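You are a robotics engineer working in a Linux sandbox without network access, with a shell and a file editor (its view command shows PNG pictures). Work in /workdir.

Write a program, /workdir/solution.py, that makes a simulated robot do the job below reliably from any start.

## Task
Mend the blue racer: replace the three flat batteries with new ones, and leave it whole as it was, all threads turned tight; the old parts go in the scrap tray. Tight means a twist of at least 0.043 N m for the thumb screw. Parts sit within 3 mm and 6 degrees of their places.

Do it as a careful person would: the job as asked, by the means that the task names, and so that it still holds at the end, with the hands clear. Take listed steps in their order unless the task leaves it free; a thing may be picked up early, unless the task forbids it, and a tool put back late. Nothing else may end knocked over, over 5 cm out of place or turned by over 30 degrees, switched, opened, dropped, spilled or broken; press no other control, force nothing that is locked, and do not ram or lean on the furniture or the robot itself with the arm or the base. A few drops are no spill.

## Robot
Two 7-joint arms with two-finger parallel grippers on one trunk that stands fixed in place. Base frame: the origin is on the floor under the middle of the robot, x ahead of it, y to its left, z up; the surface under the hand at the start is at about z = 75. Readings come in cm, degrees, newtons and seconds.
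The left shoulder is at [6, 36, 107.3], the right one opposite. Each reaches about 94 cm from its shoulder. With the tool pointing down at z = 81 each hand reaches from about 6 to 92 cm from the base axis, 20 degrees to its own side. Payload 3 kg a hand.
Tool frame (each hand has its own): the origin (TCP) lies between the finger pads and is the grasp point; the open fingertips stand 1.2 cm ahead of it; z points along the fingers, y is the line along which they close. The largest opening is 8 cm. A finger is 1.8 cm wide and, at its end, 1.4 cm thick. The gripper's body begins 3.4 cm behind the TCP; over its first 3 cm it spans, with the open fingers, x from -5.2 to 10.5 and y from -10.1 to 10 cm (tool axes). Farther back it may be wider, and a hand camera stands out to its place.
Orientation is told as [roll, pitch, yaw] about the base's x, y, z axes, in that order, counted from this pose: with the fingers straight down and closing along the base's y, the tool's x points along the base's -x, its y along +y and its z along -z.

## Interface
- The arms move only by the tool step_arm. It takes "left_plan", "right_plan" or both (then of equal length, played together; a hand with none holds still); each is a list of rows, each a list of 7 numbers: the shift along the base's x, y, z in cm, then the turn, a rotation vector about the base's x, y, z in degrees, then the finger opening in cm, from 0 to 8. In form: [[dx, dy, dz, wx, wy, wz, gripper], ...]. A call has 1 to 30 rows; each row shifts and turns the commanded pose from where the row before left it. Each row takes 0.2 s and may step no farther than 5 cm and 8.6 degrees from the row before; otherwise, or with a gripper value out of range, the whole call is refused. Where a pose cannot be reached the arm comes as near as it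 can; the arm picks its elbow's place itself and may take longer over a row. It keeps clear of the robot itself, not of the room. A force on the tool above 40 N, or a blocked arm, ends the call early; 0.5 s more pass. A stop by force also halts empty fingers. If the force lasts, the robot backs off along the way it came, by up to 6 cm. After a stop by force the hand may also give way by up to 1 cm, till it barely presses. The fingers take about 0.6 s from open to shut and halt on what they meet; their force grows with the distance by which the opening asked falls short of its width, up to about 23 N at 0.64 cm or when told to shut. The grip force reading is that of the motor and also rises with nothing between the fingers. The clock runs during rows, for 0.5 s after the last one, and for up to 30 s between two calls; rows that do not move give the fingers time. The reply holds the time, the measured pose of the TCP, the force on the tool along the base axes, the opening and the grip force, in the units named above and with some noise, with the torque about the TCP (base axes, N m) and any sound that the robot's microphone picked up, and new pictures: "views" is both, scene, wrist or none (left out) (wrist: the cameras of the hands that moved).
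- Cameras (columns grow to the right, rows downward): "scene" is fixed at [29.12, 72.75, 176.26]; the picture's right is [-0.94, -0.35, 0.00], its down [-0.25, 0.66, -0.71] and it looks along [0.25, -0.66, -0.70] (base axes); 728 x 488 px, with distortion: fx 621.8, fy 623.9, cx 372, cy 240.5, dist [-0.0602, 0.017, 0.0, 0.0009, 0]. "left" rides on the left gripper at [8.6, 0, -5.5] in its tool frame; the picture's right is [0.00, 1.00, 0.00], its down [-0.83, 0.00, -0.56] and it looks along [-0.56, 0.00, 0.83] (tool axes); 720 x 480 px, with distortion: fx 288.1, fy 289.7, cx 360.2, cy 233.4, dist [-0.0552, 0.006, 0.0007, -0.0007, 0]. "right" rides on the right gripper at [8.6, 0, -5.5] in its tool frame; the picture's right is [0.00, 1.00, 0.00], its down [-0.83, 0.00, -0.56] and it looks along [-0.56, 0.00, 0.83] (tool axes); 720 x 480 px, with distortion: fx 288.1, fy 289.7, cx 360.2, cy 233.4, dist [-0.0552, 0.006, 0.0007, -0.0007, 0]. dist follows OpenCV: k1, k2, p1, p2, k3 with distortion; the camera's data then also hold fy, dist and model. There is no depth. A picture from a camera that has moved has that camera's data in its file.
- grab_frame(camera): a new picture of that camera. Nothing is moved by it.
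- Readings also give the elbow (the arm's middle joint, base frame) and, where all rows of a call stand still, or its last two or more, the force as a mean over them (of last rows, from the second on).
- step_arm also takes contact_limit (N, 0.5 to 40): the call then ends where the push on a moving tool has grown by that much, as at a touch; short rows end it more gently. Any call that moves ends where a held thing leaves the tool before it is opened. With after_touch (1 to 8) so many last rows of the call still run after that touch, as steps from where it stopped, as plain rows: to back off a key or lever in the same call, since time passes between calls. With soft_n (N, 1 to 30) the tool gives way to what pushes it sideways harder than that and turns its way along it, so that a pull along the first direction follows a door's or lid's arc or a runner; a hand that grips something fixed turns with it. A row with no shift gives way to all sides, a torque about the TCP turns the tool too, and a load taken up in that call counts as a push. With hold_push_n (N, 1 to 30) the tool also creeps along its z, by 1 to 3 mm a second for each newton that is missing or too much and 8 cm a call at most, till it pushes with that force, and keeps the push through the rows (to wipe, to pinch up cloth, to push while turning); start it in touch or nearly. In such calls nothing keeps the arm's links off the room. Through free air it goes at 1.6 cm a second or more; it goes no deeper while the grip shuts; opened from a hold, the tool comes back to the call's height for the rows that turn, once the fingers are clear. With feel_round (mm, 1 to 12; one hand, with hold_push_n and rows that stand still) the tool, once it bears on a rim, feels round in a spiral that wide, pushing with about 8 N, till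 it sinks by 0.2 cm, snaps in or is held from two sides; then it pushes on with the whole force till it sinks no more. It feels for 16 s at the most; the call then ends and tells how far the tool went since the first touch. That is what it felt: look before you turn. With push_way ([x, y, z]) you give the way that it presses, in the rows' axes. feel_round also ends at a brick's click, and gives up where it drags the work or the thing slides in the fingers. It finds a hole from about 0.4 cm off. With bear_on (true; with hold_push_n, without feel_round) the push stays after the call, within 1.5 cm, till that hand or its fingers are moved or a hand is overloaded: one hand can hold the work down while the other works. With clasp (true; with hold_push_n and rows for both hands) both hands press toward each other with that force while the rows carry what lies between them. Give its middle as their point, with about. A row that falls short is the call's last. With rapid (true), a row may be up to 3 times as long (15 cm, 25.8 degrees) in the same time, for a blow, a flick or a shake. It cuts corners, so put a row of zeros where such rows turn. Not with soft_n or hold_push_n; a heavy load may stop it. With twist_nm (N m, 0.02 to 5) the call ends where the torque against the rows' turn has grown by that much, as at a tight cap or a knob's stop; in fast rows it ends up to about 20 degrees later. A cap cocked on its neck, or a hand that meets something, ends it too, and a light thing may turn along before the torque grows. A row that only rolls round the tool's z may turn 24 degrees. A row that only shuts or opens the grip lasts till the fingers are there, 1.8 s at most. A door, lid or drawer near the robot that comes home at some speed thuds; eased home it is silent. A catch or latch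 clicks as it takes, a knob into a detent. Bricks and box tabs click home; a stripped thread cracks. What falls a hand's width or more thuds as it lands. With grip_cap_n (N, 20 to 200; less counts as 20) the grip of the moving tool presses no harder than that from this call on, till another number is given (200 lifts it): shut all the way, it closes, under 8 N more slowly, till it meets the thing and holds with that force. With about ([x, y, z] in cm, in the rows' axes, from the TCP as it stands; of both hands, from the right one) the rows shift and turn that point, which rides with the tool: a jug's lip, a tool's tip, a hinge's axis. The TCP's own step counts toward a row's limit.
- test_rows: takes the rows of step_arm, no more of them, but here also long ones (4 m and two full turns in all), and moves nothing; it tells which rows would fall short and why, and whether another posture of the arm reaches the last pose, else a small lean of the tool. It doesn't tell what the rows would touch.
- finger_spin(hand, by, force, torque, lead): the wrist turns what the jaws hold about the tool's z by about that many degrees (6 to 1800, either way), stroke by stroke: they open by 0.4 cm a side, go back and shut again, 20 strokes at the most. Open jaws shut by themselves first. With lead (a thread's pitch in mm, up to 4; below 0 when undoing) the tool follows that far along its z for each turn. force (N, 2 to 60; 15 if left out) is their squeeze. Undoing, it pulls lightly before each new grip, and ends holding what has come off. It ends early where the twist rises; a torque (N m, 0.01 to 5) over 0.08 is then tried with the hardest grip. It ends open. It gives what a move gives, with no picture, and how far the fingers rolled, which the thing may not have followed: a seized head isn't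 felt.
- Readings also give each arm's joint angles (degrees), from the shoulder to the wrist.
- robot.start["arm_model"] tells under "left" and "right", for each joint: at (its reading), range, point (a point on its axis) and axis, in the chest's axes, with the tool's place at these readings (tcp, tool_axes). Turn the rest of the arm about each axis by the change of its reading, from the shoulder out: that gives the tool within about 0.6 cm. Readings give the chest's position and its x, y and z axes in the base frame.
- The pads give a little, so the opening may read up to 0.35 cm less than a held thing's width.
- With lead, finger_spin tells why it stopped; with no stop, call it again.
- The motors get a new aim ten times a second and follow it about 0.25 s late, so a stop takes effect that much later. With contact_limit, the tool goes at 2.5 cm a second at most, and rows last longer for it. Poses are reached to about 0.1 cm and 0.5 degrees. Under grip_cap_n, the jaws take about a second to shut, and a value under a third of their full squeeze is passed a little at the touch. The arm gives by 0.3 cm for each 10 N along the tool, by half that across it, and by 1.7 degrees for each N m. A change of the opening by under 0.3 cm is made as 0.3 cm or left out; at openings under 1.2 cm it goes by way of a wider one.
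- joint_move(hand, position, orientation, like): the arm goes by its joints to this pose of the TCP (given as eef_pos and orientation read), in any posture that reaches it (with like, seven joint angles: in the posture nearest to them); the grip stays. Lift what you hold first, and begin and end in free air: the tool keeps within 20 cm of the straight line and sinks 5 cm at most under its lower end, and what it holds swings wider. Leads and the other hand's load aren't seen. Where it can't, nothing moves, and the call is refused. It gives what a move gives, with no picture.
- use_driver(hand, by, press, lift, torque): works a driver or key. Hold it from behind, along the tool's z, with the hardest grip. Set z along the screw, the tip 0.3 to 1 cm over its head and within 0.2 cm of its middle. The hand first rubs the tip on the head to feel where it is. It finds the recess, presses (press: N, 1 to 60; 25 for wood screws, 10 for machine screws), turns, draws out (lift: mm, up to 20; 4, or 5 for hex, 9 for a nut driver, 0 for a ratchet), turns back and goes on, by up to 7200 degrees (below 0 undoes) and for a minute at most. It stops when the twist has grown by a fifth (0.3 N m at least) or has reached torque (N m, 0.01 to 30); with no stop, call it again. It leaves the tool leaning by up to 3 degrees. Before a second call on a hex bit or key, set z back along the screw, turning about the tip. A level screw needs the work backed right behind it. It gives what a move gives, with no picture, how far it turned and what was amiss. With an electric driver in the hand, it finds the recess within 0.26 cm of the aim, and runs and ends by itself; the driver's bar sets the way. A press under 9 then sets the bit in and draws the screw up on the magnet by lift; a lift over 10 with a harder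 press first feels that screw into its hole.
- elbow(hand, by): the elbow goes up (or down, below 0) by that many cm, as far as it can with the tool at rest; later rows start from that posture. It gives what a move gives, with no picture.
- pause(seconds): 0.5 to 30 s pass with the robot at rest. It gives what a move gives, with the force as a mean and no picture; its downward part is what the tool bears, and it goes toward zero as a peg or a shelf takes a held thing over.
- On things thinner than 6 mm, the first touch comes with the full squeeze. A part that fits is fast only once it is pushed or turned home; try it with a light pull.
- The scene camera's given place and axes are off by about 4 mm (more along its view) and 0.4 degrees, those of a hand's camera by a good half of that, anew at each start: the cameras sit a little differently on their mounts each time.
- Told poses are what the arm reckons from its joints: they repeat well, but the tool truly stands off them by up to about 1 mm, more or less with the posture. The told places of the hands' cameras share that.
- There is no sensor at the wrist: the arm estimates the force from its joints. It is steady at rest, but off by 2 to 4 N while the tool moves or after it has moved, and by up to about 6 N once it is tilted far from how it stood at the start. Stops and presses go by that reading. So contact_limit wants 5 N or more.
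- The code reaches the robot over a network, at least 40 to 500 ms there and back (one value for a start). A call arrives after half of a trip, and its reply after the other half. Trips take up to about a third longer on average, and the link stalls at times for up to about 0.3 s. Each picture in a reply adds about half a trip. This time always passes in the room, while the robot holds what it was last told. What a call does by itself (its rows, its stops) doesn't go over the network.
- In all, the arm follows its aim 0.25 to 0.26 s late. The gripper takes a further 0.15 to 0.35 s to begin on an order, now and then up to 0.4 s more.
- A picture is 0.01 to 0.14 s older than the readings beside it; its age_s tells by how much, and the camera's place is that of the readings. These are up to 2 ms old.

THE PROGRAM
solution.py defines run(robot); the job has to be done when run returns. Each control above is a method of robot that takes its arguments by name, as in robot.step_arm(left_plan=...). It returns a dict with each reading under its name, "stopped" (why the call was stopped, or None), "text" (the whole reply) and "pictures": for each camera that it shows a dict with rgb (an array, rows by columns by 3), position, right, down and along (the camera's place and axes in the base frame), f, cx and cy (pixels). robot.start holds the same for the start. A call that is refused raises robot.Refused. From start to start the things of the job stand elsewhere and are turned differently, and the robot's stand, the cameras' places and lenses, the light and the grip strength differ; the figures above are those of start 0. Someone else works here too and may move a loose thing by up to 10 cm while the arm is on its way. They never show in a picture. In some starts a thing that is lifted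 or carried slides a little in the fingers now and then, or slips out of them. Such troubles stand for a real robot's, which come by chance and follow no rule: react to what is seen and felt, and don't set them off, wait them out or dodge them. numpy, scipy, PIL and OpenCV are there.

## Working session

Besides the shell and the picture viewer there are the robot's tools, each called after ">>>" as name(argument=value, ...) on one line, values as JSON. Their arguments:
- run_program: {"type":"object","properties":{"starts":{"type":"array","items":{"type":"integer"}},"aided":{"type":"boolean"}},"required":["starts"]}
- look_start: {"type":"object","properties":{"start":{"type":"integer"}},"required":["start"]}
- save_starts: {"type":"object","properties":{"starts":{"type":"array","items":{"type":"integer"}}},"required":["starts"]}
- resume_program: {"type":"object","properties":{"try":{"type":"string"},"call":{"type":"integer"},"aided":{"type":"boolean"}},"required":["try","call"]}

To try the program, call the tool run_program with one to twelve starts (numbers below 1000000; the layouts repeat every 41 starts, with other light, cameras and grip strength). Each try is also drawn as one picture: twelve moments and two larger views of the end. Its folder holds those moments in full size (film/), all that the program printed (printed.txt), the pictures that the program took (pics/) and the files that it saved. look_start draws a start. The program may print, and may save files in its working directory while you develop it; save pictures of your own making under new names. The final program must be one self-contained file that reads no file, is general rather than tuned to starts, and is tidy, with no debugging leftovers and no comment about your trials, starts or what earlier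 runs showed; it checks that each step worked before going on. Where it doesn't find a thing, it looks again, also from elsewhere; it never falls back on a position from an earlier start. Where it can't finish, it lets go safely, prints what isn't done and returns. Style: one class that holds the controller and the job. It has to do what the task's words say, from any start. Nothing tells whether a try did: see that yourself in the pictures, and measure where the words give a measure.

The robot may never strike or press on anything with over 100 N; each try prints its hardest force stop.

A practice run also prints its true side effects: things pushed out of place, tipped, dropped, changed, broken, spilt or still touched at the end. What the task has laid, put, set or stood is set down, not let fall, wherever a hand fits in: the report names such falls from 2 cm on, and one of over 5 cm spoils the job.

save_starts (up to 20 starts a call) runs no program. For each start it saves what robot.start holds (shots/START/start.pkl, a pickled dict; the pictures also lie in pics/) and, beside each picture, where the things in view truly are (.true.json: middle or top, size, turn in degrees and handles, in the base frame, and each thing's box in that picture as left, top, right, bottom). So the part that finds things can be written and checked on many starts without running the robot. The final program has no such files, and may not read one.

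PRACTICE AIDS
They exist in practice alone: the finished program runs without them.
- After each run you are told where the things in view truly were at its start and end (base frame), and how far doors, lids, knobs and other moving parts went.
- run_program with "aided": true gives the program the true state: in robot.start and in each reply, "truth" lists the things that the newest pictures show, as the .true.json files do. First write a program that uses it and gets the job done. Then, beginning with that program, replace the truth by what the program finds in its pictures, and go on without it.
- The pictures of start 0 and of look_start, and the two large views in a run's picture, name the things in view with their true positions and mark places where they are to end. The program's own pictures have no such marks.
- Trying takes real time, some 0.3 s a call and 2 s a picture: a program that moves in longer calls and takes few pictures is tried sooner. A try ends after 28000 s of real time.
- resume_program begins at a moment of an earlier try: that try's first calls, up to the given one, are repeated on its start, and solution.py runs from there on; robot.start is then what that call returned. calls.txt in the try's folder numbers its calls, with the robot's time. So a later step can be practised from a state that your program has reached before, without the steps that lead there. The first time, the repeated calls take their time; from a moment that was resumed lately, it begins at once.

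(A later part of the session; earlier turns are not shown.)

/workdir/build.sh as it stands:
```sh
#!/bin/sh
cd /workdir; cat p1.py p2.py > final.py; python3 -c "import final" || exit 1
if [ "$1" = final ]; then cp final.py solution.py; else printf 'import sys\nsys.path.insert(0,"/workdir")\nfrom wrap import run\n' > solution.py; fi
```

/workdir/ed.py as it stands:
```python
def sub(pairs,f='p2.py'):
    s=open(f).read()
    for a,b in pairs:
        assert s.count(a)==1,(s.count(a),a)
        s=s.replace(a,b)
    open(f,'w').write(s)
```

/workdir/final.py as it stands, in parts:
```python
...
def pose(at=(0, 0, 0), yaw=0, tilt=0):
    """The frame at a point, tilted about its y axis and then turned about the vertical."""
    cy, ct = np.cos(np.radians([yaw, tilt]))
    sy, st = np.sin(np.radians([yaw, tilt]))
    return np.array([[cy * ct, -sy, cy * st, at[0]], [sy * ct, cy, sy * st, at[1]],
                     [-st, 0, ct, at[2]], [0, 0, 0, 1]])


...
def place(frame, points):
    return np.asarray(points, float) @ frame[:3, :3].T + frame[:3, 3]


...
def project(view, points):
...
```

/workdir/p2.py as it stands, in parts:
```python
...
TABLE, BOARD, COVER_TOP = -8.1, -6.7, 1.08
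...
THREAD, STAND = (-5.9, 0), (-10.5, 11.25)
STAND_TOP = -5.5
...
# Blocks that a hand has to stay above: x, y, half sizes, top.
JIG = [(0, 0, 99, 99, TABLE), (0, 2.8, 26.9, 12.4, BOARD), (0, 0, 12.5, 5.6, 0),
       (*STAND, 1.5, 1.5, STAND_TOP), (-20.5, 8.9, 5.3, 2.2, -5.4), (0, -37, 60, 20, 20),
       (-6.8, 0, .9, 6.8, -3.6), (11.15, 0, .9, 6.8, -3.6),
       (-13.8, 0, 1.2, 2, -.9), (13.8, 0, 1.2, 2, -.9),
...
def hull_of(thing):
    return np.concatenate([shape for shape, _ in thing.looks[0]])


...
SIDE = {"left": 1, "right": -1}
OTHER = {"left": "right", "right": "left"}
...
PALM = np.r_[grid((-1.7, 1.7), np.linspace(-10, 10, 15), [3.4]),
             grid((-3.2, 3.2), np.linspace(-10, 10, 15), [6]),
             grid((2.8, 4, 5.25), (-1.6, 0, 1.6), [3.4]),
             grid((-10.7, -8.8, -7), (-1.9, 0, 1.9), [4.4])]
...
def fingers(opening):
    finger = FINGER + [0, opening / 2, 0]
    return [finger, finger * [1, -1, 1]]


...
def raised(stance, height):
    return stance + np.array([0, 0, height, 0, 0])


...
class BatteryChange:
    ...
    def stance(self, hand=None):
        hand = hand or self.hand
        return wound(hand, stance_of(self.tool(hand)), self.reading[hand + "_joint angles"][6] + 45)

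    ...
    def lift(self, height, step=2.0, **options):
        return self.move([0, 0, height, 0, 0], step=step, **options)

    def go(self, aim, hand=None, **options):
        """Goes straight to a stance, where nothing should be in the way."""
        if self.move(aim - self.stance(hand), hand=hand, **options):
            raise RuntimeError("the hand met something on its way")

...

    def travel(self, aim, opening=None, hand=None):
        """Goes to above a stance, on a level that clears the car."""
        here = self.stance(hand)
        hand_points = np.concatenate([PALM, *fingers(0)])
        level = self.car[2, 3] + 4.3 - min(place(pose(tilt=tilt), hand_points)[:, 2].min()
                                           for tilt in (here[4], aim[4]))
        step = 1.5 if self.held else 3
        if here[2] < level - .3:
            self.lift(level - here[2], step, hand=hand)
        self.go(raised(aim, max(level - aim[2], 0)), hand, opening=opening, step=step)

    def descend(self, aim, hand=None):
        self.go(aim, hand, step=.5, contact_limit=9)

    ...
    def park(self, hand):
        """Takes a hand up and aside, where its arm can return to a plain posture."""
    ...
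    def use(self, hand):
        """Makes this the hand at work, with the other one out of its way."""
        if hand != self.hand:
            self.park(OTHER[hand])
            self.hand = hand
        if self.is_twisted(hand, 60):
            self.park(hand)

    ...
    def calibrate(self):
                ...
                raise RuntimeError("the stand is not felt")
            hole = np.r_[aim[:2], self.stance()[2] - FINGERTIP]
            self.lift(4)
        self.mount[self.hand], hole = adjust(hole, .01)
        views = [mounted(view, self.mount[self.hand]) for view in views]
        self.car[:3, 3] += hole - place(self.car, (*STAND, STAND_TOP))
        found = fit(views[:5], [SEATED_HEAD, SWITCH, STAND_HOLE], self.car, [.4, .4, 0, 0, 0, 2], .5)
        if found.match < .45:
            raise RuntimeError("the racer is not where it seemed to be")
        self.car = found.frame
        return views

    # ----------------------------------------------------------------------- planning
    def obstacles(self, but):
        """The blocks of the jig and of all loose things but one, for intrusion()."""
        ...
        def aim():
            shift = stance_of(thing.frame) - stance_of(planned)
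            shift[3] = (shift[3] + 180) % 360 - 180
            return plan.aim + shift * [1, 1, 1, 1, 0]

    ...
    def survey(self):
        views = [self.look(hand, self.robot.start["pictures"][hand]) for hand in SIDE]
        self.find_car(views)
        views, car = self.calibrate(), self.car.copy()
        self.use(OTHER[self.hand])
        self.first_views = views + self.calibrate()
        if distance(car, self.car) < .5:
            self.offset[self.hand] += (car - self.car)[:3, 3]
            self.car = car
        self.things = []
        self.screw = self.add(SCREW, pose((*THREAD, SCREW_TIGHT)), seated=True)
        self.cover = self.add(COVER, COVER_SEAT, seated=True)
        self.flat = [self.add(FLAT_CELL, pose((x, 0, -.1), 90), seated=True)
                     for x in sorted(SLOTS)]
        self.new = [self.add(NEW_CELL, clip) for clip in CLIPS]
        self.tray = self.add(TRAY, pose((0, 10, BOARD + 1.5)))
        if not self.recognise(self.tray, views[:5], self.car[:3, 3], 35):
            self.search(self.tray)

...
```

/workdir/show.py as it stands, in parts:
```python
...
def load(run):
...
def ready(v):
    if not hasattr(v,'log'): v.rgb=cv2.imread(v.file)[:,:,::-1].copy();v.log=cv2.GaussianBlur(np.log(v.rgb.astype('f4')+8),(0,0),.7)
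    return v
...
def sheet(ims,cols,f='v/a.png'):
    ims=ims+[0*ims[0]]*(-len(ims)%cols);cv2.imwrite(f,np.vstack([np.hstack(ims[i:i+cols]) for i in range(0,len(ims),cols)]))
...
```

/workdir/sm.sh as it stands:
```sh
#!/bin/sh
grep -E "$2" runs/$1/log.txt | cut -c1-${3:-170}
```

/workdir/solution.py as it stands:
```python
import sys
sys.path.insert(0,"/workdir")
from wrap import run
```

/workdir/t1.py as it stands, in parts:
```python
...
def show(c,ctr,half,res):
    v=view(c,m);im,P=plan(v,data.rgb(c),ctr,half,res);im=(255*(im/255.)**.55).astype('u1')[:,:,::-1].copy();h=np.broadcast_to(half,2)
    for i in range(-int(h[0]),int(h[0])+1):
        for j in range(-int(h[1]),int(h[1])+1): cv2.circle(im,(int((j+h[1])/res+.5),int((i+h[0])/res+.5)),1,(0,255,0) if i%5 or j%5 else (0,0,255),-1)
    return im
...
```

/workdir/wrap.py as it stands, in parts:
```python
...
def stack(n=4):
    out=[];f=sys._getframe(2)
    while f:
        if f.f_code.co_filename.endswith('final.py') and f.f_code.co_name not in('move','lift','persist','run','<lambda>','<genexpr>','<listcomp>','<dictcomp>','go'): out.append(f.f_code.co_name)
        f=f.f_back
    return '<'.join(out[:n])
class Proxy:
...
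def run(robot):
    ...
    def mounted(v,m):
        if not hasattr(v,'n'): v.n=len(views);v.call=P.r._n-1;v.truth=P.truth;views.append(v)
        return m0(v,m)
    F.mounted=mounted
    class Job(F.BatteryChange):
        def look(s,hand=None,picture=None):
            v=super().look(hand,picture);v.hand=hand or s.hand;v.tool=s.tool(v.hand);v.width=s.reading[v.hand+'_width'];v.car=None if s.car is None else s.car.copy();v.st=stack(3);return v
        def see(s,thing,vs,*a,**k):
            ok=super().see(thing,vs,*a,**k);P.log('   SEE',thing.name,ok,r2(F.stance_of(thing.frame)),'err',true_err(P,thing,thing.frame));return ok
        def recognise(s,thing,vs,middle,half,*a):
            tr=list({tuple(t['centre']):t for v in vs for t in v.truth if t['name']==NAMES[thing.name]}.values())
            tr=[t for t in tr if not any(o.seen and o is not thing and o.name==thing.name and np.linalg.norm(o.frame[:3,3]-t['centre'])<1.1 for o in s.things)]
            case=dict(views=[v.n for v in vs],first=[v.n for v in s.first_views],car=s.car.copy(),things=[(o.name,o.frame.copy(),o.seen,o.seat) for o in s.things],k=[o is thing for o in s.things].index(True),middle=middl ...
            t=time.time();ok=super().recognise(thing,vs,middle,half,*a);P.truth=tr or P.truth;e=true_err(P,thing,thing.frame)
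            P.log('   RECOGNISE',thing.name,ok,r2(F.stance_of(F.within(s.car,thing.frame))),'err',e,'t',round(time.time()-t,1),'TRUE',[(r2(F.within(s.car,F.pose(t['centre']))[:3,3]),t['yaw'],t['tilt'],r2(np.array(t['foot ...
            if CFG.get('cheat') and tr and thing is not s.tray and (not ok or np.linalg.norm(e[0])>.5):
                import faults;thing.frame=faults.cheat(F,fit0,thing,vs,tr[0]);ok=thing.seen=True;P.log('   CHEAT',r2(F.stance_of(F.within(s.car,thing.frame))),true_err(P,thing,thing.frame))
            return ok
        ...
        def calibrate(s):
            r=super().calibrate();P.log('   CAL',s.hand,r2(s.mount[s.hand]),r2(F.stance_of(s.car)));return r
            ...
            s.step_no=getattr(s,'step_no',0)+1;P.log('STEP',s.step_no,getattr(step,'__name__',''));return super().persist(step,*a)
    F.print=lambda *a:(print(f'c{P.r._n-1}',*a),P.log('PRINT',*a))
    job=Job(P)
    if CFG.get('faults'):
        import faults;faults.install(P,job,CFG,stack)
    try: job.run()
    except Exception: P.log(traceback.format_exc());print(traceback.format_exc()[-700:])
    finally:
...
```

>>> run_program(starts=[10,13,26,7], aided=true)

```text
start 10: the program ran to its end; ended at 1011 s after 544 calls; force stops 0; side effects: none; picture: runs/030_start10/film.png
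truly, at the start (base frame, cm): fresh battery middle [54.3, -4.7, 77.7], turned -90.0 degrees; fresh battery middle [54.3, -8.5, 77.7], turned -90.0 degrees; fresh battery middle [54.3, -12.3, 77.7], turned -90.0 degrees; cell cover middle [63.3, 11.1, 83.6], turned -90.0 degrees; thumb screw middle [63.3, 6.1, 83.5], turned -90.0 degrees; rally scrap top [50.1, 8.6, 76.8], turned -168.0 degrees; blue racer middle [63.3, 11.8, 80.5], turned -90.0 degrees; scrap tray middle [50.1, 8.6, 77.9], turned -168.0 degrees; battery job board middle [60.5, 12.0, 78.6], turned -90.0 degrees; blue racer leaflet middle [86.3, -8.8, 88.3], turned -91.0 degrees; screwdriver middle [79.2, 36.3, 75.8], turned -70.0 degrees
truly, at the end (base frame, cm): cell cover middle [63.3, 11.0, 83.6], turned -91.0 degrees; thumb screw middle [63.2, 6.1, 83.5], turned -74.0 degrees; flat battery middle [49.4, 11.3, 77.5], turned -68.0 degrees; flat battery middle [51.8, 6.2, 77.5], turned -65.0 degrees; flat battery middle [49.9, 8.5, 77.5], turned -33.0 degrees; rally scrap top [50.1, 8.6, 76.8], turned -168.0 degrees
truly, parts that move: test button slides from 0 (shut) to 3 (open) mm: -0 at the start, -0 to -0 on the way, -0 at the end; tester spring slides from 0 (shut) to 3 (open) mm: -0 at the start, -0 to -0 on the way, -0 at the end; tester needle turns from 0 (shut) to 85 (open) degrees: 0 at the start, 0 to 0 on the way, 0 at the end; charger switch slides from 0 (shut) to 14 (open) mm: 0 at the start, 0 to 0 on the way, 0 at the end; green box lid turns from 0 (shut) to 115 (open) degrees: -0 at the start, -0 to -0 on the way, -0 at the end
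c173 a flat battery left the fingers
c228 a flat battery left the fingers
c319 a new battery left the fingers
c397 a new battery left the fingers
c542 The racer is mended.
t 1011.4

start 13: the simulator could not run this start; take another

start 26: the program ran to its end; ended at 1208 s after 502 calls; force stops 0; side effects: none; picture: runs/030_start26/film.png
truly, at the start (base frame, cm): fresh battery middle [69.3, -9.7, 77.7], turned -90.0 degrees; fresh battery middle [69.3, -13.5, 77.7], turned -90.0 degrees; fresh battery middle [69.3, -17.3, 77.7], turned -90.0 degrees; cell cover middle [78.3, 6.1, 83.6], turned -90.0 degrees; thumb screw middle [78.3, 1.1, 83.5], turned -90.0 degrees; rally scrap top [70.5, 27.7, 76.8], turned -90.0 degrees; scrap tray middle [70.5, 27.7, 77.9], turned -90.0 degrees
truly, at the end (base frame, cm): cell cover middle [78.2, 6.1, 83.6], turned -90.0 degrees; thumb screw middle [78.2, 1.1, 83.5], turned -72.0 degrees; scrap tray middle [70.5, 27.7, 77.9], turned -90.0 degrees
truly, parts that move: test button slides from 0 (shut) to 3 (open) mm: -0 at the start, -0 to -0 on the way, -0 at the end; tester spring slides from 0 (shut) to 3 (open) mm: -0 at the start, -0 to -0 on the way, -0 at the end; tester needle turns from 0 (shut) to 85 (open) degrees: 0 at the start, 0 to 0 on the way, 0 at the end; charger switch slides from 0 (shut) to 14 (open) mm: 0 at the start, 0 to 0 on the way, 0 at the end; green box lid turns from 0 (shut) to 115 (open) degrees: -0 at the start, -0 to -0 on the way, -0 at the end
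c174 a flat battery left the fingers
c258 a flat battery left the fingers
c316 a new battery left the fingers
c345 a new battery left the fingers
c500 The racer is mended.
t 1207.8

start 7: the simulator could not run this start; take another
```

```bash
cd /workdir; ls runs | grep 030; ls runs/030_start13 runs/030_start7; tail -3 runs/030_start13/log.txt runs/030_start7/log.txt | cut -c1-200; for s in 10 26; do ./sm.sh 030_start$s "FAULT|RECOG|CHEAT|PRINT|PLAN|joint_move" 230; done; free -m; df -h /workdir | tail -1
```

```text
030_start10
030_start13
030_start26
030_start7
runs/030_start13:
log.txt
pics
printed.txt
solution.py

runs/030_start7:
log.txt
pics
printed.txt
solution.py
   RECOGNISE the scrap tray True [-3.4, 13.12, -5.22, -77.82, -0.54] err ([0.03, -0.04, 0.03], -168.0, 0) t 0.5 TRUE [([-3.36, 13.15, -5.25], -168.0, 0, [-6.75, -3.75])]
   PLAN the thumb screw left [63.32, 6.08, 85.55, -75.0, 0.0] cost 0.3 (0, 0, 0)
   PLAN the cover left [63.25, 11.95, 84.6, -90.02, 0.0] cost 0.3 (0, 0, 0)
   PLAN a flat battery left [63.25, 9.45, 84.72, -90.02, 0.0] cost 4.6 (90, 0, 0)
FAULT a flat battery [63.2, 9.52, 88.66]
PRINT a flat battery left the fingers
   RECOGNISE a flat battery True [-2.41, 0.01, -0.06, -89.69, 0.22] err ([-0.08, -0.07, 0.09], -90.0, 0) t 1.8 TRUE [([-2.34, -0.08, -0.15], -90.0, 0, [-0.85, 0.55])]
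   PLAN a flat battery left [63.22, 9.42, 84.75, -89.71, 4.0] cost 5.2 (90, 0, 0)
   PLAN a flat battery left [63.25, 11.95, 84.72, -90.02, 0.0] cost 1.7 (90, 0, 0)
FAULT a flat battery [55.42, 9.83, 88.64]
PRINT a flat battery left the fingers
   RECOGNISE a flat battery True [-1.73, 3.71, 0.71, -79.53, -0.42] err ([0.01, 0.01, 0.06], 100.0, 67) t 1.3 TRUE [([-1.74, 3.72, 0.65], 100.0, 67, [-0.25, 1.55])]
   PLAN a flat battery left [59.51, 10.21, 85.52, -79.54, 0.0] cost 2.1 (90, 0, 0)
   PLAN a flat battery left [63.26, 14.45, 84.72, -90.02, 0.0] cost 0.1 (90, 0, 0)
   PLAN a new battery left [54.33, -8.55, 79.42, -90.02, 0.0] cost 0.7 (90, 0, 0)
FAULT a new battery [63.52, 11.95, 88.66]
PRINT a new battery left the fingers
   RECOGNISE a new battery True [-0.8, 0.76, -0.12, 0.09, -2.24] err ([-0.12, -0.04, 0.13], -180.0, 161) t 0.8 TRUE [([-0.67, 0.65, -0.25], -180.0, 161, [-1.15, 0.55])]
   PLAN a new battery left [62.58, 11.16, 84.6, -179.81, 0.0] cost 2.9 (90, 0, 0)
   PLAN a new battery left [54.33, -4.75, 79.42, -90.02, 0.0] cost 0.1 (90, 0, 0)
   PLAN a new battery left [54.33, -12.35, 79.42, -90.02, 0.0] cost 0.2 (90, 0, 0)
FAULT a new battery [54.29, -12.38, 88.66]
PRINT a new battery left the fingers
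   RECOGNISE a new battery True [-24.43, 9.06, -5.42, -89.9, -1.09] err ([0.01, 0.0, 0.03], -90.0, 0) t 1.0 TRUE [([-24.43, 8.97, -5.45], -90.0, 0, [-6.15, -4.75])]
   PLAN a new battery right [54.31, -12.4, 79.36, 90.2, 0.0] cost 1.4 (90, 0, 0)
   PLAN the cover left [66.71, 33.17, 77.92, -90.2, 0.0] cost 1.4 (0, 0, 0)
   PLAN the thumb screw left [52.02, 1.36, 79.38, 45.0, 0.0] cost 0.5 (0, 0, 0)
PRINT The racer is mended.
   RECOGNISE the scrap tray True [20.86, 7.86, -5.27, -0.51, 1.43] err ([-0.06, 0.14, -0.02], -90.0, 0) t 0.4 TRUE [([20.72, 7.8, -5.25], -90.0, 0, [-6.75, -3.75])]
   PLAN the thumb screw left [78.3, 1.1, 85.55, -75.0, 0.0] cost 0.7 (0, 0, 0)
   PLAN the cover left [78.29, 6.97, 84.6, -90.04, 0.0] cost 0.7 (0, 0, 0)
   PLAN a flat battery left [78.28, 4.47, 84.72, -90.04, 0.0] cost 0.6 (90, 0, 0)
FAULT a flat battery [72.97, 16.87, 88.65]
PRINT a flat battery left the fingers
   RECOGNISE a flat battery True [-1.11, 14.03, -6.37, 0.24, 0.41] err ([-10.59, -6.44, -7.02], -15.0, 23) t 1.7 TRUE [([5.34, 3.44, 0.65], -15.0, 23, [-0.25, 1.55])]
   CHEAT [5.31, 3.43, 0.75, -14.17, -0.19] ([0.01, -0.03, 0.1], -15.0, 23)
   PLAN a flat battery left [74.81, 12.27, 85.56, -14.22, 0.0] cost 0.7 (90, 0, 0)
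   PLAN a flat battery left [78.29, 6.97, 84.72, -90.04, 0.0] cost 0.5 (90, 0, 0)
   PLAN a flat battery left [78.29, 9.47, 84.72, -90.04, 0.0] cost 2.9 (90, 0, 0)
FAULT a flat battery [71.97, 27.66, 85.92]
PRINT a flat battery left the fingers
   RECOGNISE a flat battery True [20.67, 5.6, -5.54, 0.71, -0.06] err ([-0.05, -0.06, 0.11], 0.0, 27) t 1.5 TRUE [([20.74, 5.55, -5.65], 0.0, 27, [-6.55, -4.75])]
   PLAN a new battery left [69.35, -9.72, 79.42, -90.04, 0.0] cost 1.2 (90, 0, 0)
   PLAN a new battery left [69.35, -13.4, 79.42, -90.04, -4.0] cost 1.1 (90, 0, 0)
FAULT a new battery [71.82, -8.32, 88.71]
PRINT a new battery left the fingers
   RECOGNISE a new battery True [-20.31, 8.7, -5.33, 90.05, -0.48] err ([-0.13, 0.05, 0.13], -90.0, 68) t 0.7 TRUE [([-20.36, 8.67, -5.45], -90.0, 68, [-6.35, -4.55])]
   PLAN a new battery right [69.35, -17.32, 79.42, 89.96, 0.0] cost 2.1 (90, 0, 0)
FAULT a new battery [78.19, 3.74, 87.16]
PRINT a new battery left the fingers
   RECOGNISE a new battery True [-2.35, 0.06, -0.05, -89.48, -0.5] err ([-0.02, 0.02, 0.1], -90.0, 90) t 0.6 TRUE [([-2.37, -0.06, -0.15], -90.0, 90, [-0.85, 0.55])]
   PLAN a new battery left [78.18, 4.52, 84.75, -89.39, 0.0] cost 1.2 (90, 0, 0)
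   PLAN a new battery left [69.57, -13.33, 79.47, -89.86, -4.0] cost 2.1 (90, 0, 0)
   PLAN the cover left [81.72, 28.15, 77.88, -89.65, 0.0] cost 0.8 (0, 0, 0)
   PLAN the thumb screw left [67.03, -3.55, 79.37, -15.0, 0.0] cost 0.7 (0, 0, 0)
PRINT The racer is mended.
               total        used        free      shared  buff/cache   available
Mem:            3984         351        3648          13         207        3633
Swap:              0           0           0
/dev/vda        252G  3.0G   79G   4% /tail: option used in invalid context -- 3
```

```bash
cd /workdir && for s in 13 7; do echo == $s; cat runs/030_start$s/printed.txt | cut -c1-200; grep -v "^     fit" runs/030_start$s/log.txt | tail -n 6 | cut -c1-230; ./sm.sh 030_start$s "FAULT|RECOG|CHEAT|PRINT" 230; done; ls -la runs/030_start13 runs/030_start7 runs/030_start10 | grep -E "log|printed"
```

```text
== 13
c226 a flat battery left the fingers
c287 a flat battery left the fingers
c349 a flat battery left the fingers
c364 a flat battery is not where it was
c402 a new battery left the fingers
c458 a new battery left the fingers
c486 a new battery left the fingers
   SEE a new battery True [78.24, -10.52, 82.98, 2.14, 0.0] err ([0.04, 0.08, -0.02], -88.0, 0)
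STEP 11 <lambda>
   PLAN a new battery right [89.67, -29.76, 77.21, 1.86, -16.0] cost 4.7 (90, 0, 0)
c526 991.3 r travel<reach_for<take [78.26, -10.59, 88.76] [-0.3, -0.2, 90.2] Fz -0.8 Mz 0.16 w 5.62 j [12, 10, -66]  
c527 995.2 r travel<reach_for<take [89.67, -29.74, 88.77] [-0.2, -15.5, 2.1] Fz 0.1 Mz 0.2 w 6.22 j [7, -6, 0]  
c528 PIC right
   RECOGNISE the scrap tray False [-0.0, 10.0, -5.2, 0.0, 0.0] err ([-2.22, -20.69, -0.02], -90.0, 0) t 0.4 TRUE [([20.69, 7.83, -5.18], -90.0, 0, [-6.68, -3.68])]
   RECOGNISE the scrap tray False [-0.0, 10.0, -5.2, 0.0, 0.0] err ([-2.22, -20.69, -0.02], -90.0, 0) t 0.2 TRUE [([20.69, 7.83, -5.18], -90.0, 0, [-6.68, -3.68])]
   RECOGNISE the scrap tray False [-0.0, 10.0, -5.2, 0.0, 0.0] err ([-2.22, -20.69, -0.02], -90.0, 0) t 0.2 TRUE [([20.69, 7.83, -5.18], -90.0, 0, [-6.68, -3.68])]
   RECOGNISE the scrap tray False [-0.0, 10.0, -5.2, 0.0, 0.0] err ([-2.22, -20.69, -0.02], -90.0, 0) t 0.2 TRUE [([20.69, 7.83, -5.18], -90.0, 0, [-6.68, -3.68])]
   RECOGNISE the scrap tray False [-0.0, 10.0, -5.2, 0.0, 0.0] err None t 0.3 TRUE []
   RECOGNISE the scrap tray True [20.7, 7.87, -5.32, 0.52, -1.02] err ([-0.04, 0.01, -0.14], -90.0, 0) t 0.4 TRUE [([20.69, 7.83, -5.18], -90.0, 0, [-6.68, -3.68])]
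FAULT a flat battery [73.13, 1.71, 88.58]
PRINT a flat battery left the fingers
   RECOGNISE a flat battery True [0.26, 13.67, -5.91, -68.54, 0.29] err ([0.08, 0.06, 0.07], 112.0, 45) t 1.7 TRUE [([0.2, 13.75, -5.98], 112.0, 45, [-6.98, -4.98])]
FAULT a flat battery [69.66, 10.15, 88.57]
PRINT a flat battery left the fingers
   RECOGNISE a flat battery True [11.91, 9.65, -5.67, 84.22, 1.57] err ([0.13, 0.01, 0.31], -96.0, 151) t 1.4 TRUE [([11.91, 9.77, -5.98], -96.0, 151, [-6.88, -4.98])]
FAULT a flat battery [72.69, 4.94, 88.62]
PRINT a flat battery left the fingers
   RECOGNISE a flat battery True [1.81, 14.02, -6.4, 0.05, -0.23] err ([-3.78, -18.98, -0.82], 18.0, 90) t 1.5 TRUE [([50.02, 2.06, -7.38], -83.0, 42, [-8.38, -6.38]), ([20.81, 10.29, -5.58], 18.0, 90, [-6.28, -4.88])]
   CHEAT [50.02, 2.09, -7.38, 75.54, 13.91] ([-0.03, -0.01, -0.0], -83.0, 42)
PRINT a flat battery is not where it was
   RECOGNISE a flat battery True [20.9, 10.22, -5.56, 18.09, 0.63] err ([0.07, 0.1, 0.02], 18.0, 90) t 1.4 TRUE [([50.02, 2.06, -7.38], -83.0, 42, [-8.38, -6.38]), ([20.81, 10.29, -5.58], 18.0, 90, [-6.28, -4.88])]
FAULT a new battery [69.29, -32.35, 88.6]
PRINT a new battery left the fingers
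   RECOGNISE a new battery True [-24.2, 9.28, -5.47, -90.62, -1.53] err ([0.05, 0.02, -0.09], -90.0, 0) t 0.6 TRUE [([-24.22, 9.23, -5.38], -90.0, 0, [-6.08, -4.68])]
FAULT a new battery [78.22, -10.58, 88.6]
PRINT a new battery left the fingers
   RECOGNISE a new battery False [-2.5, 0.09, 3.84, -89.88, -0.32] err ([-11.76, 19.01, 11.22], -179.0, 176) t 0.6 TRUE [([-21.61, -11.61, -7.38], -179.0, 176, [-8.08, -6.68])]
   CHEAT [-21.75, -11.62, -7.41, 1.37, -1.7] ([0.01, -0.05, -0.03], -179.0, 176)
FAULT a new battery [69.24, -32.13, 88.54]
PRINT a new battery left the fingers
   RECOGNISE a new battery True [-24.14, 9.13, -5.44, -90.64, -1.91] err ([-0.02, -0.01, -0.06], -90.0, 0) t 0.9 TRUE [([-24.13, 9.01, -5.38], -90.0, 0, [-6.08, -4.68])]
== 7
c224 a flat battery left the fingers
c311 a flat battery left the fingers
c328 the fingers do not get round a flat battery
c407 a new battery left the fingers
c508 968.3 l release<fill [63.17, 4.44, 84.69] [-0.1, 0.0, -90.1] Fz 0.5 Mz 0.1 w 5.61 j [17, 12, -54]  
c509 970.9 l release<fill [63.14, 4.41, 87.71] [-0.1, 0.0, -90.1] Fz -0.5 Mz 0.02 w 5.61 j [16, 13, -55]  
c510 PIC left
   SEE a new battery True [63.26, 4.38, 83.02, 0.62, 0.0] err ([0.16, -0.12, 0.02], -90.0, 0)
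STEP 12 refit_cover
   PLAN the cover right [66.34, -18.72, 77.88, 89.9, 0.0] cost 1.3 (0, 0, 0)
   RECOGNISE the scrap tray False [0.0, 10.0, -5.2, 0.0, -0.0] err ([-2.17, -20.7, 0.02], -90.0, 0) t 0.4 TRUE [([20.7, 7.85, -5.22], -90.0, 0, [-6.72, -3.72])]
   RECOGNISE the scrap tray False [0.0, 10.0, -5.2, 0.0, -0.0] err ([-2.17, -20.7, 0.02], -90.0, 0) t 0.2 TRUE [([20.7, 7.85, -5.22], -90.0, 0, [-6.72, -3.72])]
   RECOGNISE the scrap tray False [0.0, 10.0, -5.2, 0.0, -0.0] err ([-2.17, -20.7, 0.02], -90.0, 0) t 0.2 TRUE [([20.7, 7.85, -5.22], -90.0, 0, [-6.72, -3.72])]
   RECOGNISE the scrap tray False [0.0, 10.0, -5.2, 0.0, -0.0] err ([-2.17, -20.7, 0.02], -90.0, 0) t 0.3 TRUE [([20.7, 7.85, -5.22], -90.0, 0, [-6.72, -3.72])]
   RECOGNISE the scrap tray False [0.0, 10.0, -5.2, 0.0, -0.0] err ([-2.17, -20.7, 0.02], -90.0, 0) t 0.2 TRUE [([20.7, 7.85, -5.22], -90.0, 0, [-6.72, -3.72])]
   RECOGNISE the scrap tray True [20.71, 7.83, -5.25, 0.58, -2.03] err ([0.02, 0.01, -0.03], -90.0, 0) t 0.3 TRUE [([20.7, 7.85, -5.22], -90.0, 0, [-6.72, -3.72])]
FAULT a flat battery [59.25, 9.03, 88.6]
PRINT a flat battery left the fingers
   RECOGNISE a flat battery True [3.5, 2.53, 0.71, -86.94, -1.31] err ([-0.01, -0.01, 0.03], -90.0, 72) t 1.2 TRUE [([3.5, 2.51, 0.68], -90.0, 72, [-0.22, 1.58])]
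FAULT a flat battery [61.26, 10.1, 88.84]
PRINT a flat battery left the fingers
   RECOGNISE a flat battery True [25.27, -13.86, -5.91, 27.99, -6.01] err ([14.39, 21.75, -6.29], -139.0, 153) t 2.1 TRUE [([3.5, 0.51, 0.38], -139.0, 153, [-1.22, 1.88])]
   CHEAT [3.5, 0.42, 0.39, 47.73, -14.76] ([0.09, -0.01, 0.01], -139.0, 153)
PRINT the fingers do not get round a flat battery
FAULT a new battery [63.22, -0.39, 88.56]
PRINT a new battery left the fingers
   RECOGNISE a new battery True [-3.06, -0.58, 0.24, 26.48, 7.84] err ([0.12, 0.1, -0.05], 6.0, 54) t 0.7 TRUE [([-3.07, -0.41, 0.28], 6.0, 54, [-1.32, 1.88])]
   RECOGNISE a new battery True [21.51, -3.12, -6.0, -45.52, 1.55] err ([0.02, 0.05, 0.01], -45.0, 45) t 1.3 TRUE [([21.53, -3.17, -6.02], -45.0, 45, [-7.02, -5.02])]
-rw-r--r--  1 agent agent   72651 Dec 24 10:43 log.txt
-rw-r--r--  1 agent agent     181 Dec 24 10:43 printed.txt
-rw-r--r--  1 agent agent 67311 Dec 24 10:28 log.txt
-rw-r--r--  1 agent agent   259 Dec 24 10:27 printed.txt
-rw-r--r--  1 agent agent 66449 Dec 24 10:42 log.txt
-rw-r--r--  1 agent agent   159 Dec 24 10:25 printed.txt
```

```bash
cd /workdir && python3 - <<'E'
import pickle,show,final as F,numpy as np,cv2
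ims=[]
for run,k in (('030_start26',1),('030_start10',2),('030_start10',3)):
    views,fits=show.load(run);c=pickle.load(open(f'runs/{run}/cases.pkl','rb'))[k];p=np.array(c['truth'][0]['centre'])
    for n in c['views']:
        v=show.ready(views[n]);u=F.project(v,p).round().astype(int);M=np.array([[2,0,200-2*u[0]],[0,2,150-2*u[1]]],float)
        ims.append(cv2.warpAffine(v.rgb[:,:,::-1].copy(),M,(400,300),flags=cv2.INTER_CUBIC))
show.sheet(ims,4)
import json,glob
o=[]
for k in range(41):
    d={}
    for f in glob.glob(f'shots/{k}/pics/*.true.json'):
        t=json.load(open(f));t=t if isinstance(t,list) else t['things'];d.update({x['name']:x for x in t})
    c=np.array(d['cell cover']['centre'])+[0,.95,0]
    o.append({n:(round(x['centre'][1]-c[1]),round(c[0]-x['centre'][0]),round(x['foot_top_z'][1]-83.1)) for n,x in d.items() if 'centre' in x and 'foot_top_z' in x and n not in('fresh battery','cell cover','thumb screw','blue racer','scrap tray','battery job board')})
for n in {n for d in o for n in d}: print(n,sorted({d[n] for d in o if n in d})[:8])
E
```

```text
blue racer leaflet [(-23, -23, 18), (-23, -22, 18), (-23, -21, 18), (-22, -24, 18), (-22, -22, 18), (-21, -24, 18), (-21, -23, 18), (-20, -23, 18)]
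battery tester [(10, -26, -5)]
battery charger [(25, -35, -4)]
screwdriver [(24, -16, -6)]
```

View /workdir/v/a.png

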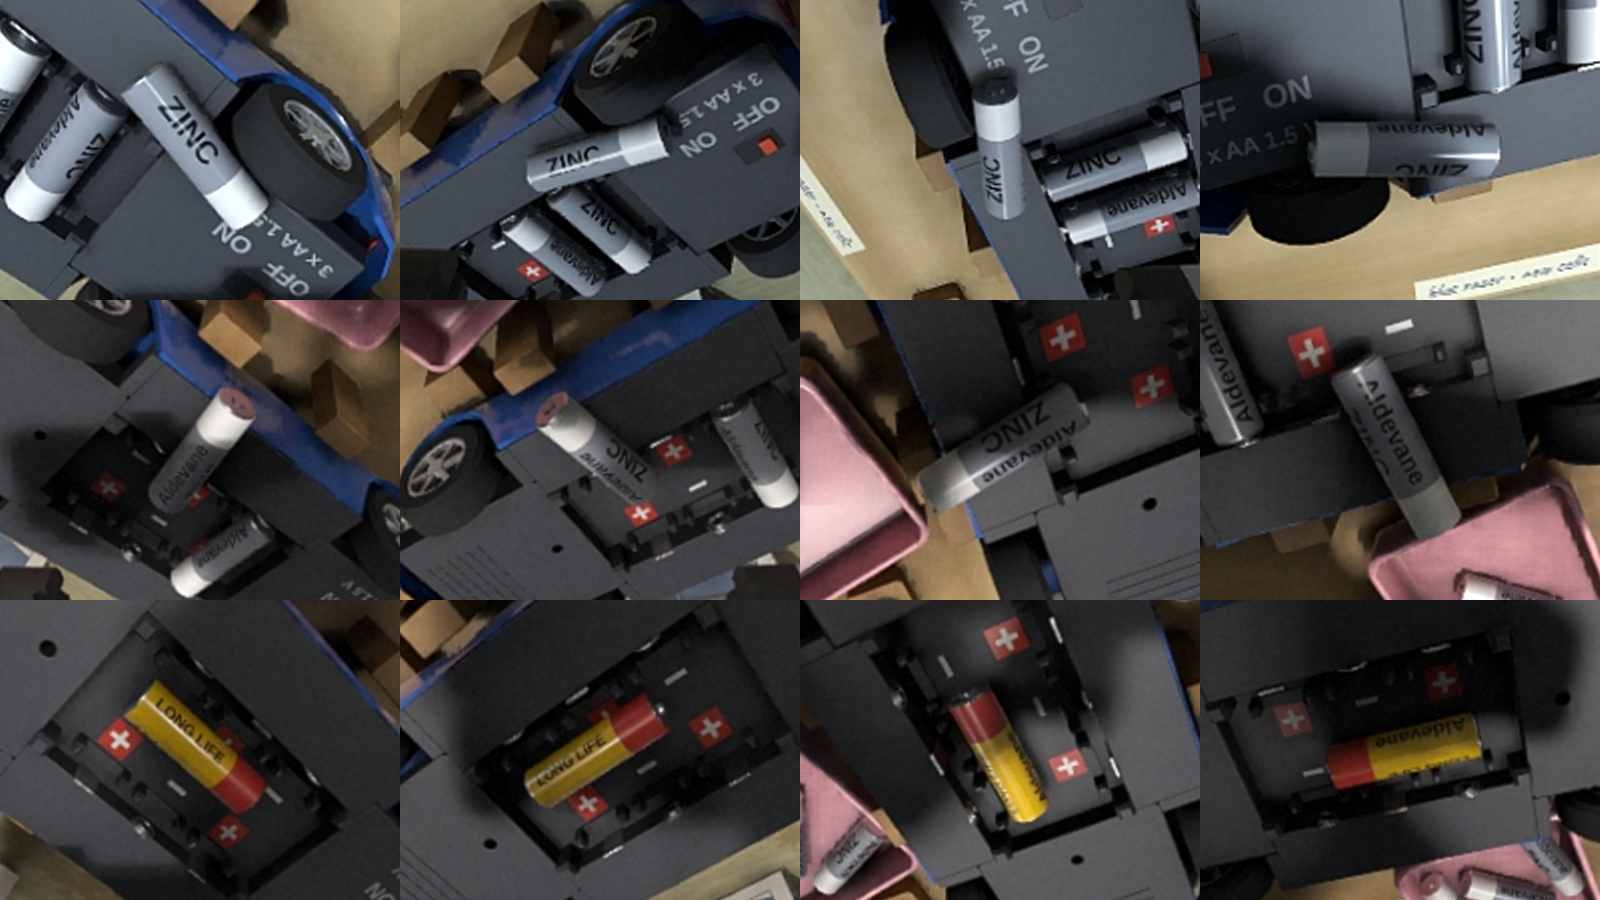

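```bash
cd /workdir && python3 - <<'E'
from ed import sub
sub([
("""        if not hasattr(v,'n'): v.n=len(views);v.call=P.r._n-1;v.truth=P.truth;views.append(v)
        return m0(v,m)
""","""        m0(v,m)
        if not hasattr(v,'n'): v.n=len(views);v.call=P.r._n-1;v.truth=P.truth;views.append(None)
        else: views[v.n].at=v.at;views[v.n].axes=v.axes
        return v
    def dump():
        pickle.dump((views,fits),open('fits.pkl','wb'));pickle.dump(cases,open('cases.pkl','wb'))
"""),
("v.st=stack(3);return v","v.st=stack(3)\n            views[v.n]=F.SimpleNamespace(**{**{k:x for k,x in vars(v).items() if k!='log'},'shades':{},'clear':np.packbits(v.clear)});return v"),
("""        for v in views: v.clear=np.packbits(v.clear);del v.log;v.shades={}
        pickle.dump((views,fits),open('fits.pkl','wb'));pickle.dump(cases,open('cases.pkl','wb'));print('t',P.t)""",
"""        import resource;dump();print('t',P.t,'MB',resource.getrusage(0).ru_maxrss//1024)"""),
("            return ok\n        def see_grasp","            dump();return ok\n        def see_grasp"),
("(not ok or np.linalg.norm(e[0])>.5)","(not ok or np.linalg.norm(e[0])>.5) and np.abs(np.array(tr[0]['centre'])-middle)[:2].max()<half"),
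],'wrap.py')
sub([
('''        views, car = self.calibrate(), self.car.copy()
        self.use(OTHER[self.hand])
        self.first_views = views + self.calibrate()
''','''        near, car = self.calibrate(), self.car.copy()
        self.use(OTHER[self.hand])
        aside = self.look(OTHER[self.hand])
        near += self.calibrate()
        self.park(self.hand)
        self.first_views = [*near, aside, self.look(),
                            *(mounted(view, self.mount[hand]) for hand, view in zip(SIDE, views))]
'''),
('''            raise RuntimeError("the racer is not where it seemed to be")
        self.car = found.frame
        return views
''','''            raise RuntimeError("the racer is not where it seemed to be")
        self.car = found.frame
        return views[:5]
'''),
('self.recognise(self.tray, views[:5], ','self.recognise(self.tray, near, '),
('''        """Goes to above a stance, on a level that clears the car."""
        here = self.stance(hand)
        hand_points = np.concatenate([PALM, *fingers(0)])
        level = self.car[2, 3] + 4.3 - min(place(pose(tilt=tilt), hand_points)[:, 2].min()
                                           for tilt in (here[4], aim[4]))
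        step = 1.5 if self.held else 3
        if here[2] < level - .3:
            self.lift(level - here[2], step, hand=hand)
        self.go(raised(aim, max(level - aim[2], 0)), hand, opening=opening, step=step)
''','''        """Goes to above a stance, on a level that clears the car; a load goes low and slowly."""
        here, points = self.stance(), np.concatenate([PALM, *fingers(0)])
        level, step = self.car[2, 3] + 4.3, 3
        if self.held:
            points = np.r_[points, place(self.held.grasp, hull_of(self.held))]
            level, step = .8 - self.obstacles(self.held)[0][1:, 2, 3].min(), 1.5
        level -= min(place(pose(tilt=tilt), points)[:, 2].min()
                     for tilt in np.linspace(here[4], aim[4], 5))
        if here[2] < level - .2:
            self.lift(level - here[2], step)
        self.go(raised(aim, max(level - aim[2], 0)), opening=opening, step=step)
'''),
('def travel(self, aim, opening=None, hand=None):','def travel(self, aim, opening=None):'),
('''    def descend(self, aim, hand=None):
        self.go(aim, hand, step=.5, contact_limit=9)''','''    def descend(self, aim):
        self.go(aim, step=.5, contact_limit=9)'''),
('''JIG = [(0, 0, 99, 99, TABLE), (0, 2.8, 26.9, 12.4, BOARD), (0, 0, 12.5, 5.6, 0),
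       (*STAND, 1.5, 1.5, STAND_TOP), (-20.5, 8.9, 5.3, 2.2, -5.4), (0, -37, 60, 20, 20),
''','''LEAFLET = (-22, -37, 22, 20, 20)
JIG = [LEAFLET, (0, 0, 99, 99, TABLE), (0, 2.8, 26.9, 12.4, BOARD), (0, 0, 12.5, 5.6, 0),
       (*STAND, 1.5, 1.5, STAND_TOP), (-20.5, 8.9, 5.3, 2.2, -5.4),
'''),
])
E
./build.sh; python3 - <<'E'
import json,glob,numpy as np
for k in (0,10,13,26):
    for f in glob.glob(f'/workdir/shots/{k}/pics/*.true.json'):
        t=json.load(open(f));t=t if isinstance(t,list) else t['things']
        for x in t:
            if 'leaflet' in x['name']: print(k,x)
E
echo '{"cheat":true,"faults":{"seed":2,"p":{"screw":0.0,"cover":0.9,"flat":0.8,"new":0.8}}}' > cfg.json
```

```text
10 {'name': 'blue racer leaflet', 'centre': [86.3, -8.8, 88.3], 'size': [42.0, 19.3, 26.5], 'yaw': -91.0, 'tilt': 0, 'foot_top_z': [75.0, 101.5], 'box': [398, 155, 689, 397]}
10 {'name': 'blue racer leaflet', 'centre': [86.3, -8.8, 88.3], 'size': [42.0, 19.3, 26.5], 'yaw': -91.0, 'tilt': 0, 'foot_top_z': [75.0, 101.5], 'box': [280, 240, 579, 449]}
10 {'name': 'blue racer leaflet', 'centre': [86.3, -8.8, 88.3], 'size': [42.0, 19.3, 26.5], 'yaw': -91.0, 'tilt': 0, 'foot_top_z': [75.0, 101.5], 'box': [-19, 264, 277, 448]}
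```

>>> run_program(starts=[13,7,1,2], aided=true)

```text
start 13: the program ran to its end; ended at 536 s after 256 calls; force stops 0; side effects: rally flat2 was dropped, not set down; picture: runs/031_start13/film.png
truly, at the start (base frame, cm): fresh battery middle [69.3, -24.7, 77.7], turned -90.0 degrees; fresh battery middle [69.3, -28.5, 77.7], turned -90.0 degrees; fresh battery middle [69.3, -32.3, 77.7], turned -90.0 degrees; cell cover middle [78.3, -8.9, 83.6], turned -90.0 degrees; thumb screw middle [78.3, -13.9, 83.5], turned -90.0 degrees; rally scrap top [70.5, 12.7, 76.8], turned -90.0 degrees; scrap tray middle [70.5, 12.7, 77.9], turned -90.0 degrees; blue racer middle [78.3, -8.2, 80.5], turned -90.0 degrees; battery job board middle [75.5, -8.0, 78.6], turned -90.0 degrees
truly, at the end (base frame, cm): fresh battery middle [69.3, -24.7, 77.7], turned -90.0 degrees; fresh battery middle [69.3, -28.5, 77.7], turned -90.0 degrees; fresh battery middle [69.3, -32.3, 77.7], turned -90.0 degrees; cell cover middle [81.2, -29.7, 76.9], turned -90.0 degrees; thumb screw middle [67.0, -18.5, 77.7], turned -44.0 degrees; flat battery middle [78.4, -5.6, 83.0], turned -91.0 degrees; flat battery middle [78.3, -8.1, 83.0], turned 89.0 degrees; flat battery middle [73.2, 5.4, 77.1], turned 87.0 degrees; rally scrap top [70.6, 12.7, 76.8], turned -90.0 degrees
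truly, parts that move: test button slides from 0 (shut) to 3 (open) mm: -0 at the start, -0 to -0 on the way, -0 at the end; tester spring slides from 0 (shut) to 3 (open) mm: -0 at the start, -0 to -0 on the way, -0 at the end; tester needle turns from 0 (shut) to 85 (open) degrees: 0 at the start, 0 to 0 on the way, 0 at the end; charger switch slides from 0 (shut) to 14 (open) mm: 0 at the start, 0 to 0 on the way, 0 at the end; green box lid turns from 0 (shut) to 115 (open) degrees: -0 at the start, -0 to -0 on the way, -0 at the end
c178 a flat battery left the fingers
c193 a flat battery is not where it was
c207 a flat battery is not where it was
c222 the hand met something on its way
c228 the hand met something on its way
c239 the hand does not get to its place
c250 the fingers do not get round a flat battery
c252 Stopped: a step keeps going wrong. Not done: scrap flat battery 1, scrap flat battery 2, scrap flat battery 3, read the bay's marks, fit new battery 1, fit new battery 2, fit new battery 3, put the cover back, put the thumb screw back, tighten the thumb screw.
t 536.4 MB 287

start 7: the program ran to its end; ended at 933 s after 468 calls; force stops 1, the hardest at 40 N; side effects: rally flat2 was dropped, not set down; picture: runs/031_start7/film.png
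truly, at the start (base frame, cm): fresh battery middle [54.3, -14.7, 77.7], turned -90.0 degrees; fresh battery middle [54.3, -18.5, 77.7], turned -90.0 degrees; fresh battery middle [54.3, -22.3, 77.7], turned -90.0 degrees; cell cover middle [63.3, 1.1, 83.6], turned -90.0 degrees; thumb screw middle [63.3, -3.9, 83.5], turned -90.0 degrees; rally scrap top [55.5, 22.7, 76.8], turned -90.0 degrees; blue racer middle [63.3, 1.8, 80.5], turned -90.0 degrees; scrap tray middle [55.5, 22.7, 77.9], turned -90.0 degrees; battery job board middle [60.5, 2.0, 78.6], turned -90.0 degrees; screwdriver middle [79.2, 26.3, 75.8], turned -70.0 degrees; test button middle [85.0, 12.0, 77.0], slid to -0.0 (shut 0.0, open 0.3); blue racer leaflet middle [86.0, -20.7, 88.3], turned -89.0 degrees; battery tester middle [89.0, 12.0, 76.5], turned -90.0 degrees
truly, at the end (base frame, cm): fresh battery middle [63.4, -1.1, 83.3], turned 34.0 degrees; fresh battery middle [55.1, -18.8, 77.7], turned -90.0 degrees; fresh battery middle [64.1, 1.7, 83.0], turned 90.0 degrees; cell cover middle [67.2, -19.9, 76.9], turned -89.0 degrees; thumb screw middle [52.8, -8.9, 77.7], turned -84.0 degrees; flat battery middle [55.4, 21.5, 77.5], turned -167.0 degrees; flat battery middle [53.4, 22.4, 77.5], turned -179.0 degrees; flat battery middle [58.5, 24.2, 77.5], turned 178.0 degrees; rally scrap top [56.0, 22.4, 76.8], turned -89.0 degrees; scrap tray middle [56.0, 22.4, 77.9], turned -89.0 degrees; duster middle [79.0, 48.0, 75.3], its own corners [[70.4, 54.5, 75.1], [70.4, 53.9, 75.3], [70.8, 54.0, 75.4], [71.2, 54.3, 75.6]], 27% lying open
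truly, parts that move: test button slides from 0 (shut) to 3 (open) mm: -0 at the start, -0 to -0 on the way, -0 at the end; tester spring slides from 0 (shut) to 3 (open) mm: -0 at the start, -0 to -0 on the way, -0 at the end; tester needle turns from 0 (shut) to 85 (open) degrees: 0 at the start, 0 to 0 on the way, 0 at the end; charger switch slides from 0 (shut) to 14 (open) mm: 0 at the start, 0 to 0 on the way, 0 at the end; green box lid turns from 0 (shut) to 115 (open) degrees: -0 at the start, -0 to -0 on the way, -0 at the end
c175 a flat battery left the fingers
c254 a flat battery has missed the tray
c258 a flat battery is not where it was
c297 a new battery left the fingers
c347 a new battery left the fingers
c363 a new battery is not where it was
c383 a new battery is not where it was
c407 the fingers have missed a new battery
c425 a new battery is not where it was
c443 a new battery is not where it was
c462 a new battery is not where it was
c464 Stopped: a step keeps going wrong. Not done: fit new battery 2, fit new battery 3, put the cover back, put the thumb screw back, tighten the thumb screw.
t 932.6 MB 290

start 1: the program ran to its end; ended at 877 s after 436 calls; force stops 0; side effects: none; picture: runs/031_start1/film.png
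truly, at the start (base frame, cm): fresh battery middle [69.3, -14.7, 77.7], turned -90.0 degrees; fresh battery middle [69.3, -18.5, 77.7], turned -90.0 degrees; fresh battery middle [69.3, -22.3, 77.7], turned -90.0 degrees; cell cover middle [78.3, 1.1, 83.6], turned -90.0 degrees; thumb screw middle [78.3, -3.9, 83.5], turned -90.0 degrees; rally scrap top [70.5, 22.7, 76.8], turned -90.0 degrees; scrap tray middle [70.5, 22.7, 77.9], turned -90.0 degrees; blue racer middle [78.3, 1.8, 80.5], turned -90.0 degrees
truly, at the end (base frame, cm): fresh battery middle [78.3, 1.9, 83.0], turned 90.0 degrees; fresh battery middle [78.3, -0.6, 83.0], turned -90.0 degrees; fresh battery middle [74.8, -7.0, 77.1], turned 79.0 degrees; cell cover middle [81.8, 22.3, 76.9], turned -90.0 degrees; thumb screw middle [67.1, -8.5, 77.7], turned -72.0 degrees; flat battery middle [72.5, 22.8, 77.5], turned -1.0 degrees; flat battery middle [70.6, 22.6, 77.5], turned -1.0 degrees; flat battery middle [67.7, 22.8, 77.5], turned -1.0 degrees
truly, parts that move: test button slides from 0 (shut) to 3 (open) mm: -0 at the start, -0 to -0 on the way, -0 at the end; tester spring slides from 0 (shut) to 3 (open) mm: -0 at the start, -0 to -0 on the way, -0 at the end; tester needle turns from 0 (shut) to 85 (open) degrees: 0 at the start, 0 to 0 on the way, 0 at the end; green box lid turns from 0 (shut) to 115 (open) degrees: -0 at the start, -0 to -0 on the way, -0 at the end; charger switch slides from 0 (shut) to 14 (open) mm: 0 at the start, 0 to 0 on the way, 0 at the end
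c210 a flat battery left the fingers
c351 a new battery left the fingers
c364 a new battery is not where it was
c377 a new battery is not where it was
c390 a new battery is not where it was
c403 a new battery is not where it was
c416 a new battery is not where it was
c429 a new battery is not where it was
c431 Stopped: a step keeps going wrong. Not done: fit new battery 3, put the cover back, put the thumb screw back, tighten the thumb screw.
t 877.0 MB 290

start 2: the program ran to its end; ended at 1296 s after 589 calls; force stops 0; side effects: none; picture: runs/031_start2/film.png
truly, at the start (base frame, cm): fresh battery middle [59.3, -24.7, 77.7], turned -90.0 degrees; fresh battery middle [59.3, -28.5, 77.7], turned -90.0 degrees; fresh battery middle [59.3, -32.3, 77.7], turned -90.0 degrees; cell cover middle [68.3, -8.9, 83.6], turned -90.0 degrees; thumb screw middle [68.3, -13.9, 83.5], turned -90.0 degrees; rally scrap top [60.5, 12.7, 76.8], turned -90.0 degrees; scrap tray middle [60.5, 12.7, 77.9], turned -90.0 degrees; blue racer middle [68.3, -8.2, 80.5], turned -90.0 degrees; battery job board middle [65.5, -8.0, 78.6], turned -90.0 degrees
truly, at the end (base frame, cm): cell cover middle [68.3, -8.9, 83.6], turned -91.0 degrees; thumb screw middle [68.2, -13.9, 83.5], turned -22.0 degrees; flat battery middle [62.7, 12.8, 77.5], turned 1.0 degrees; flat battery middle [60.4, 12.9, 77.5], turned -1.0 degrees; flat battery middle [58.4, 12.9, 77.5], turned -1.0 degrees; rally scrap top [60.5, 12.7, 76.8], turned -90.0 degrees
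truly, parts that move: test button slides from 0 (shut) to 3 (open) mm: -0 at the start, -0 to -0 on the way, -0 at the end; tester spring slides from 0 (shut) to 3 (open) mm: -0 at the start, -0 to -0 on the way, -0 at the end; tester needle turns from 0 (shut) to 85 (open) degrees: 0 at the start, 0 to 0 on the way, 0 at the end; charger switch slides from 0 (shut) to 14 (open) mm: 0 at the start, 0 to 0 on the way, 0 at the end; green box lid turns from 0 (shut) to 115 (open) degrees: -0 at the start, -0 to -0 on the way, -0 at the end
c238 a flat battery left the fingers
c322 a flat battery left the fingers
c422 a new battery left the fingers
c444 a new battery left the fingers
c587 The racer is mended.
t 1296.3 MB 288
```

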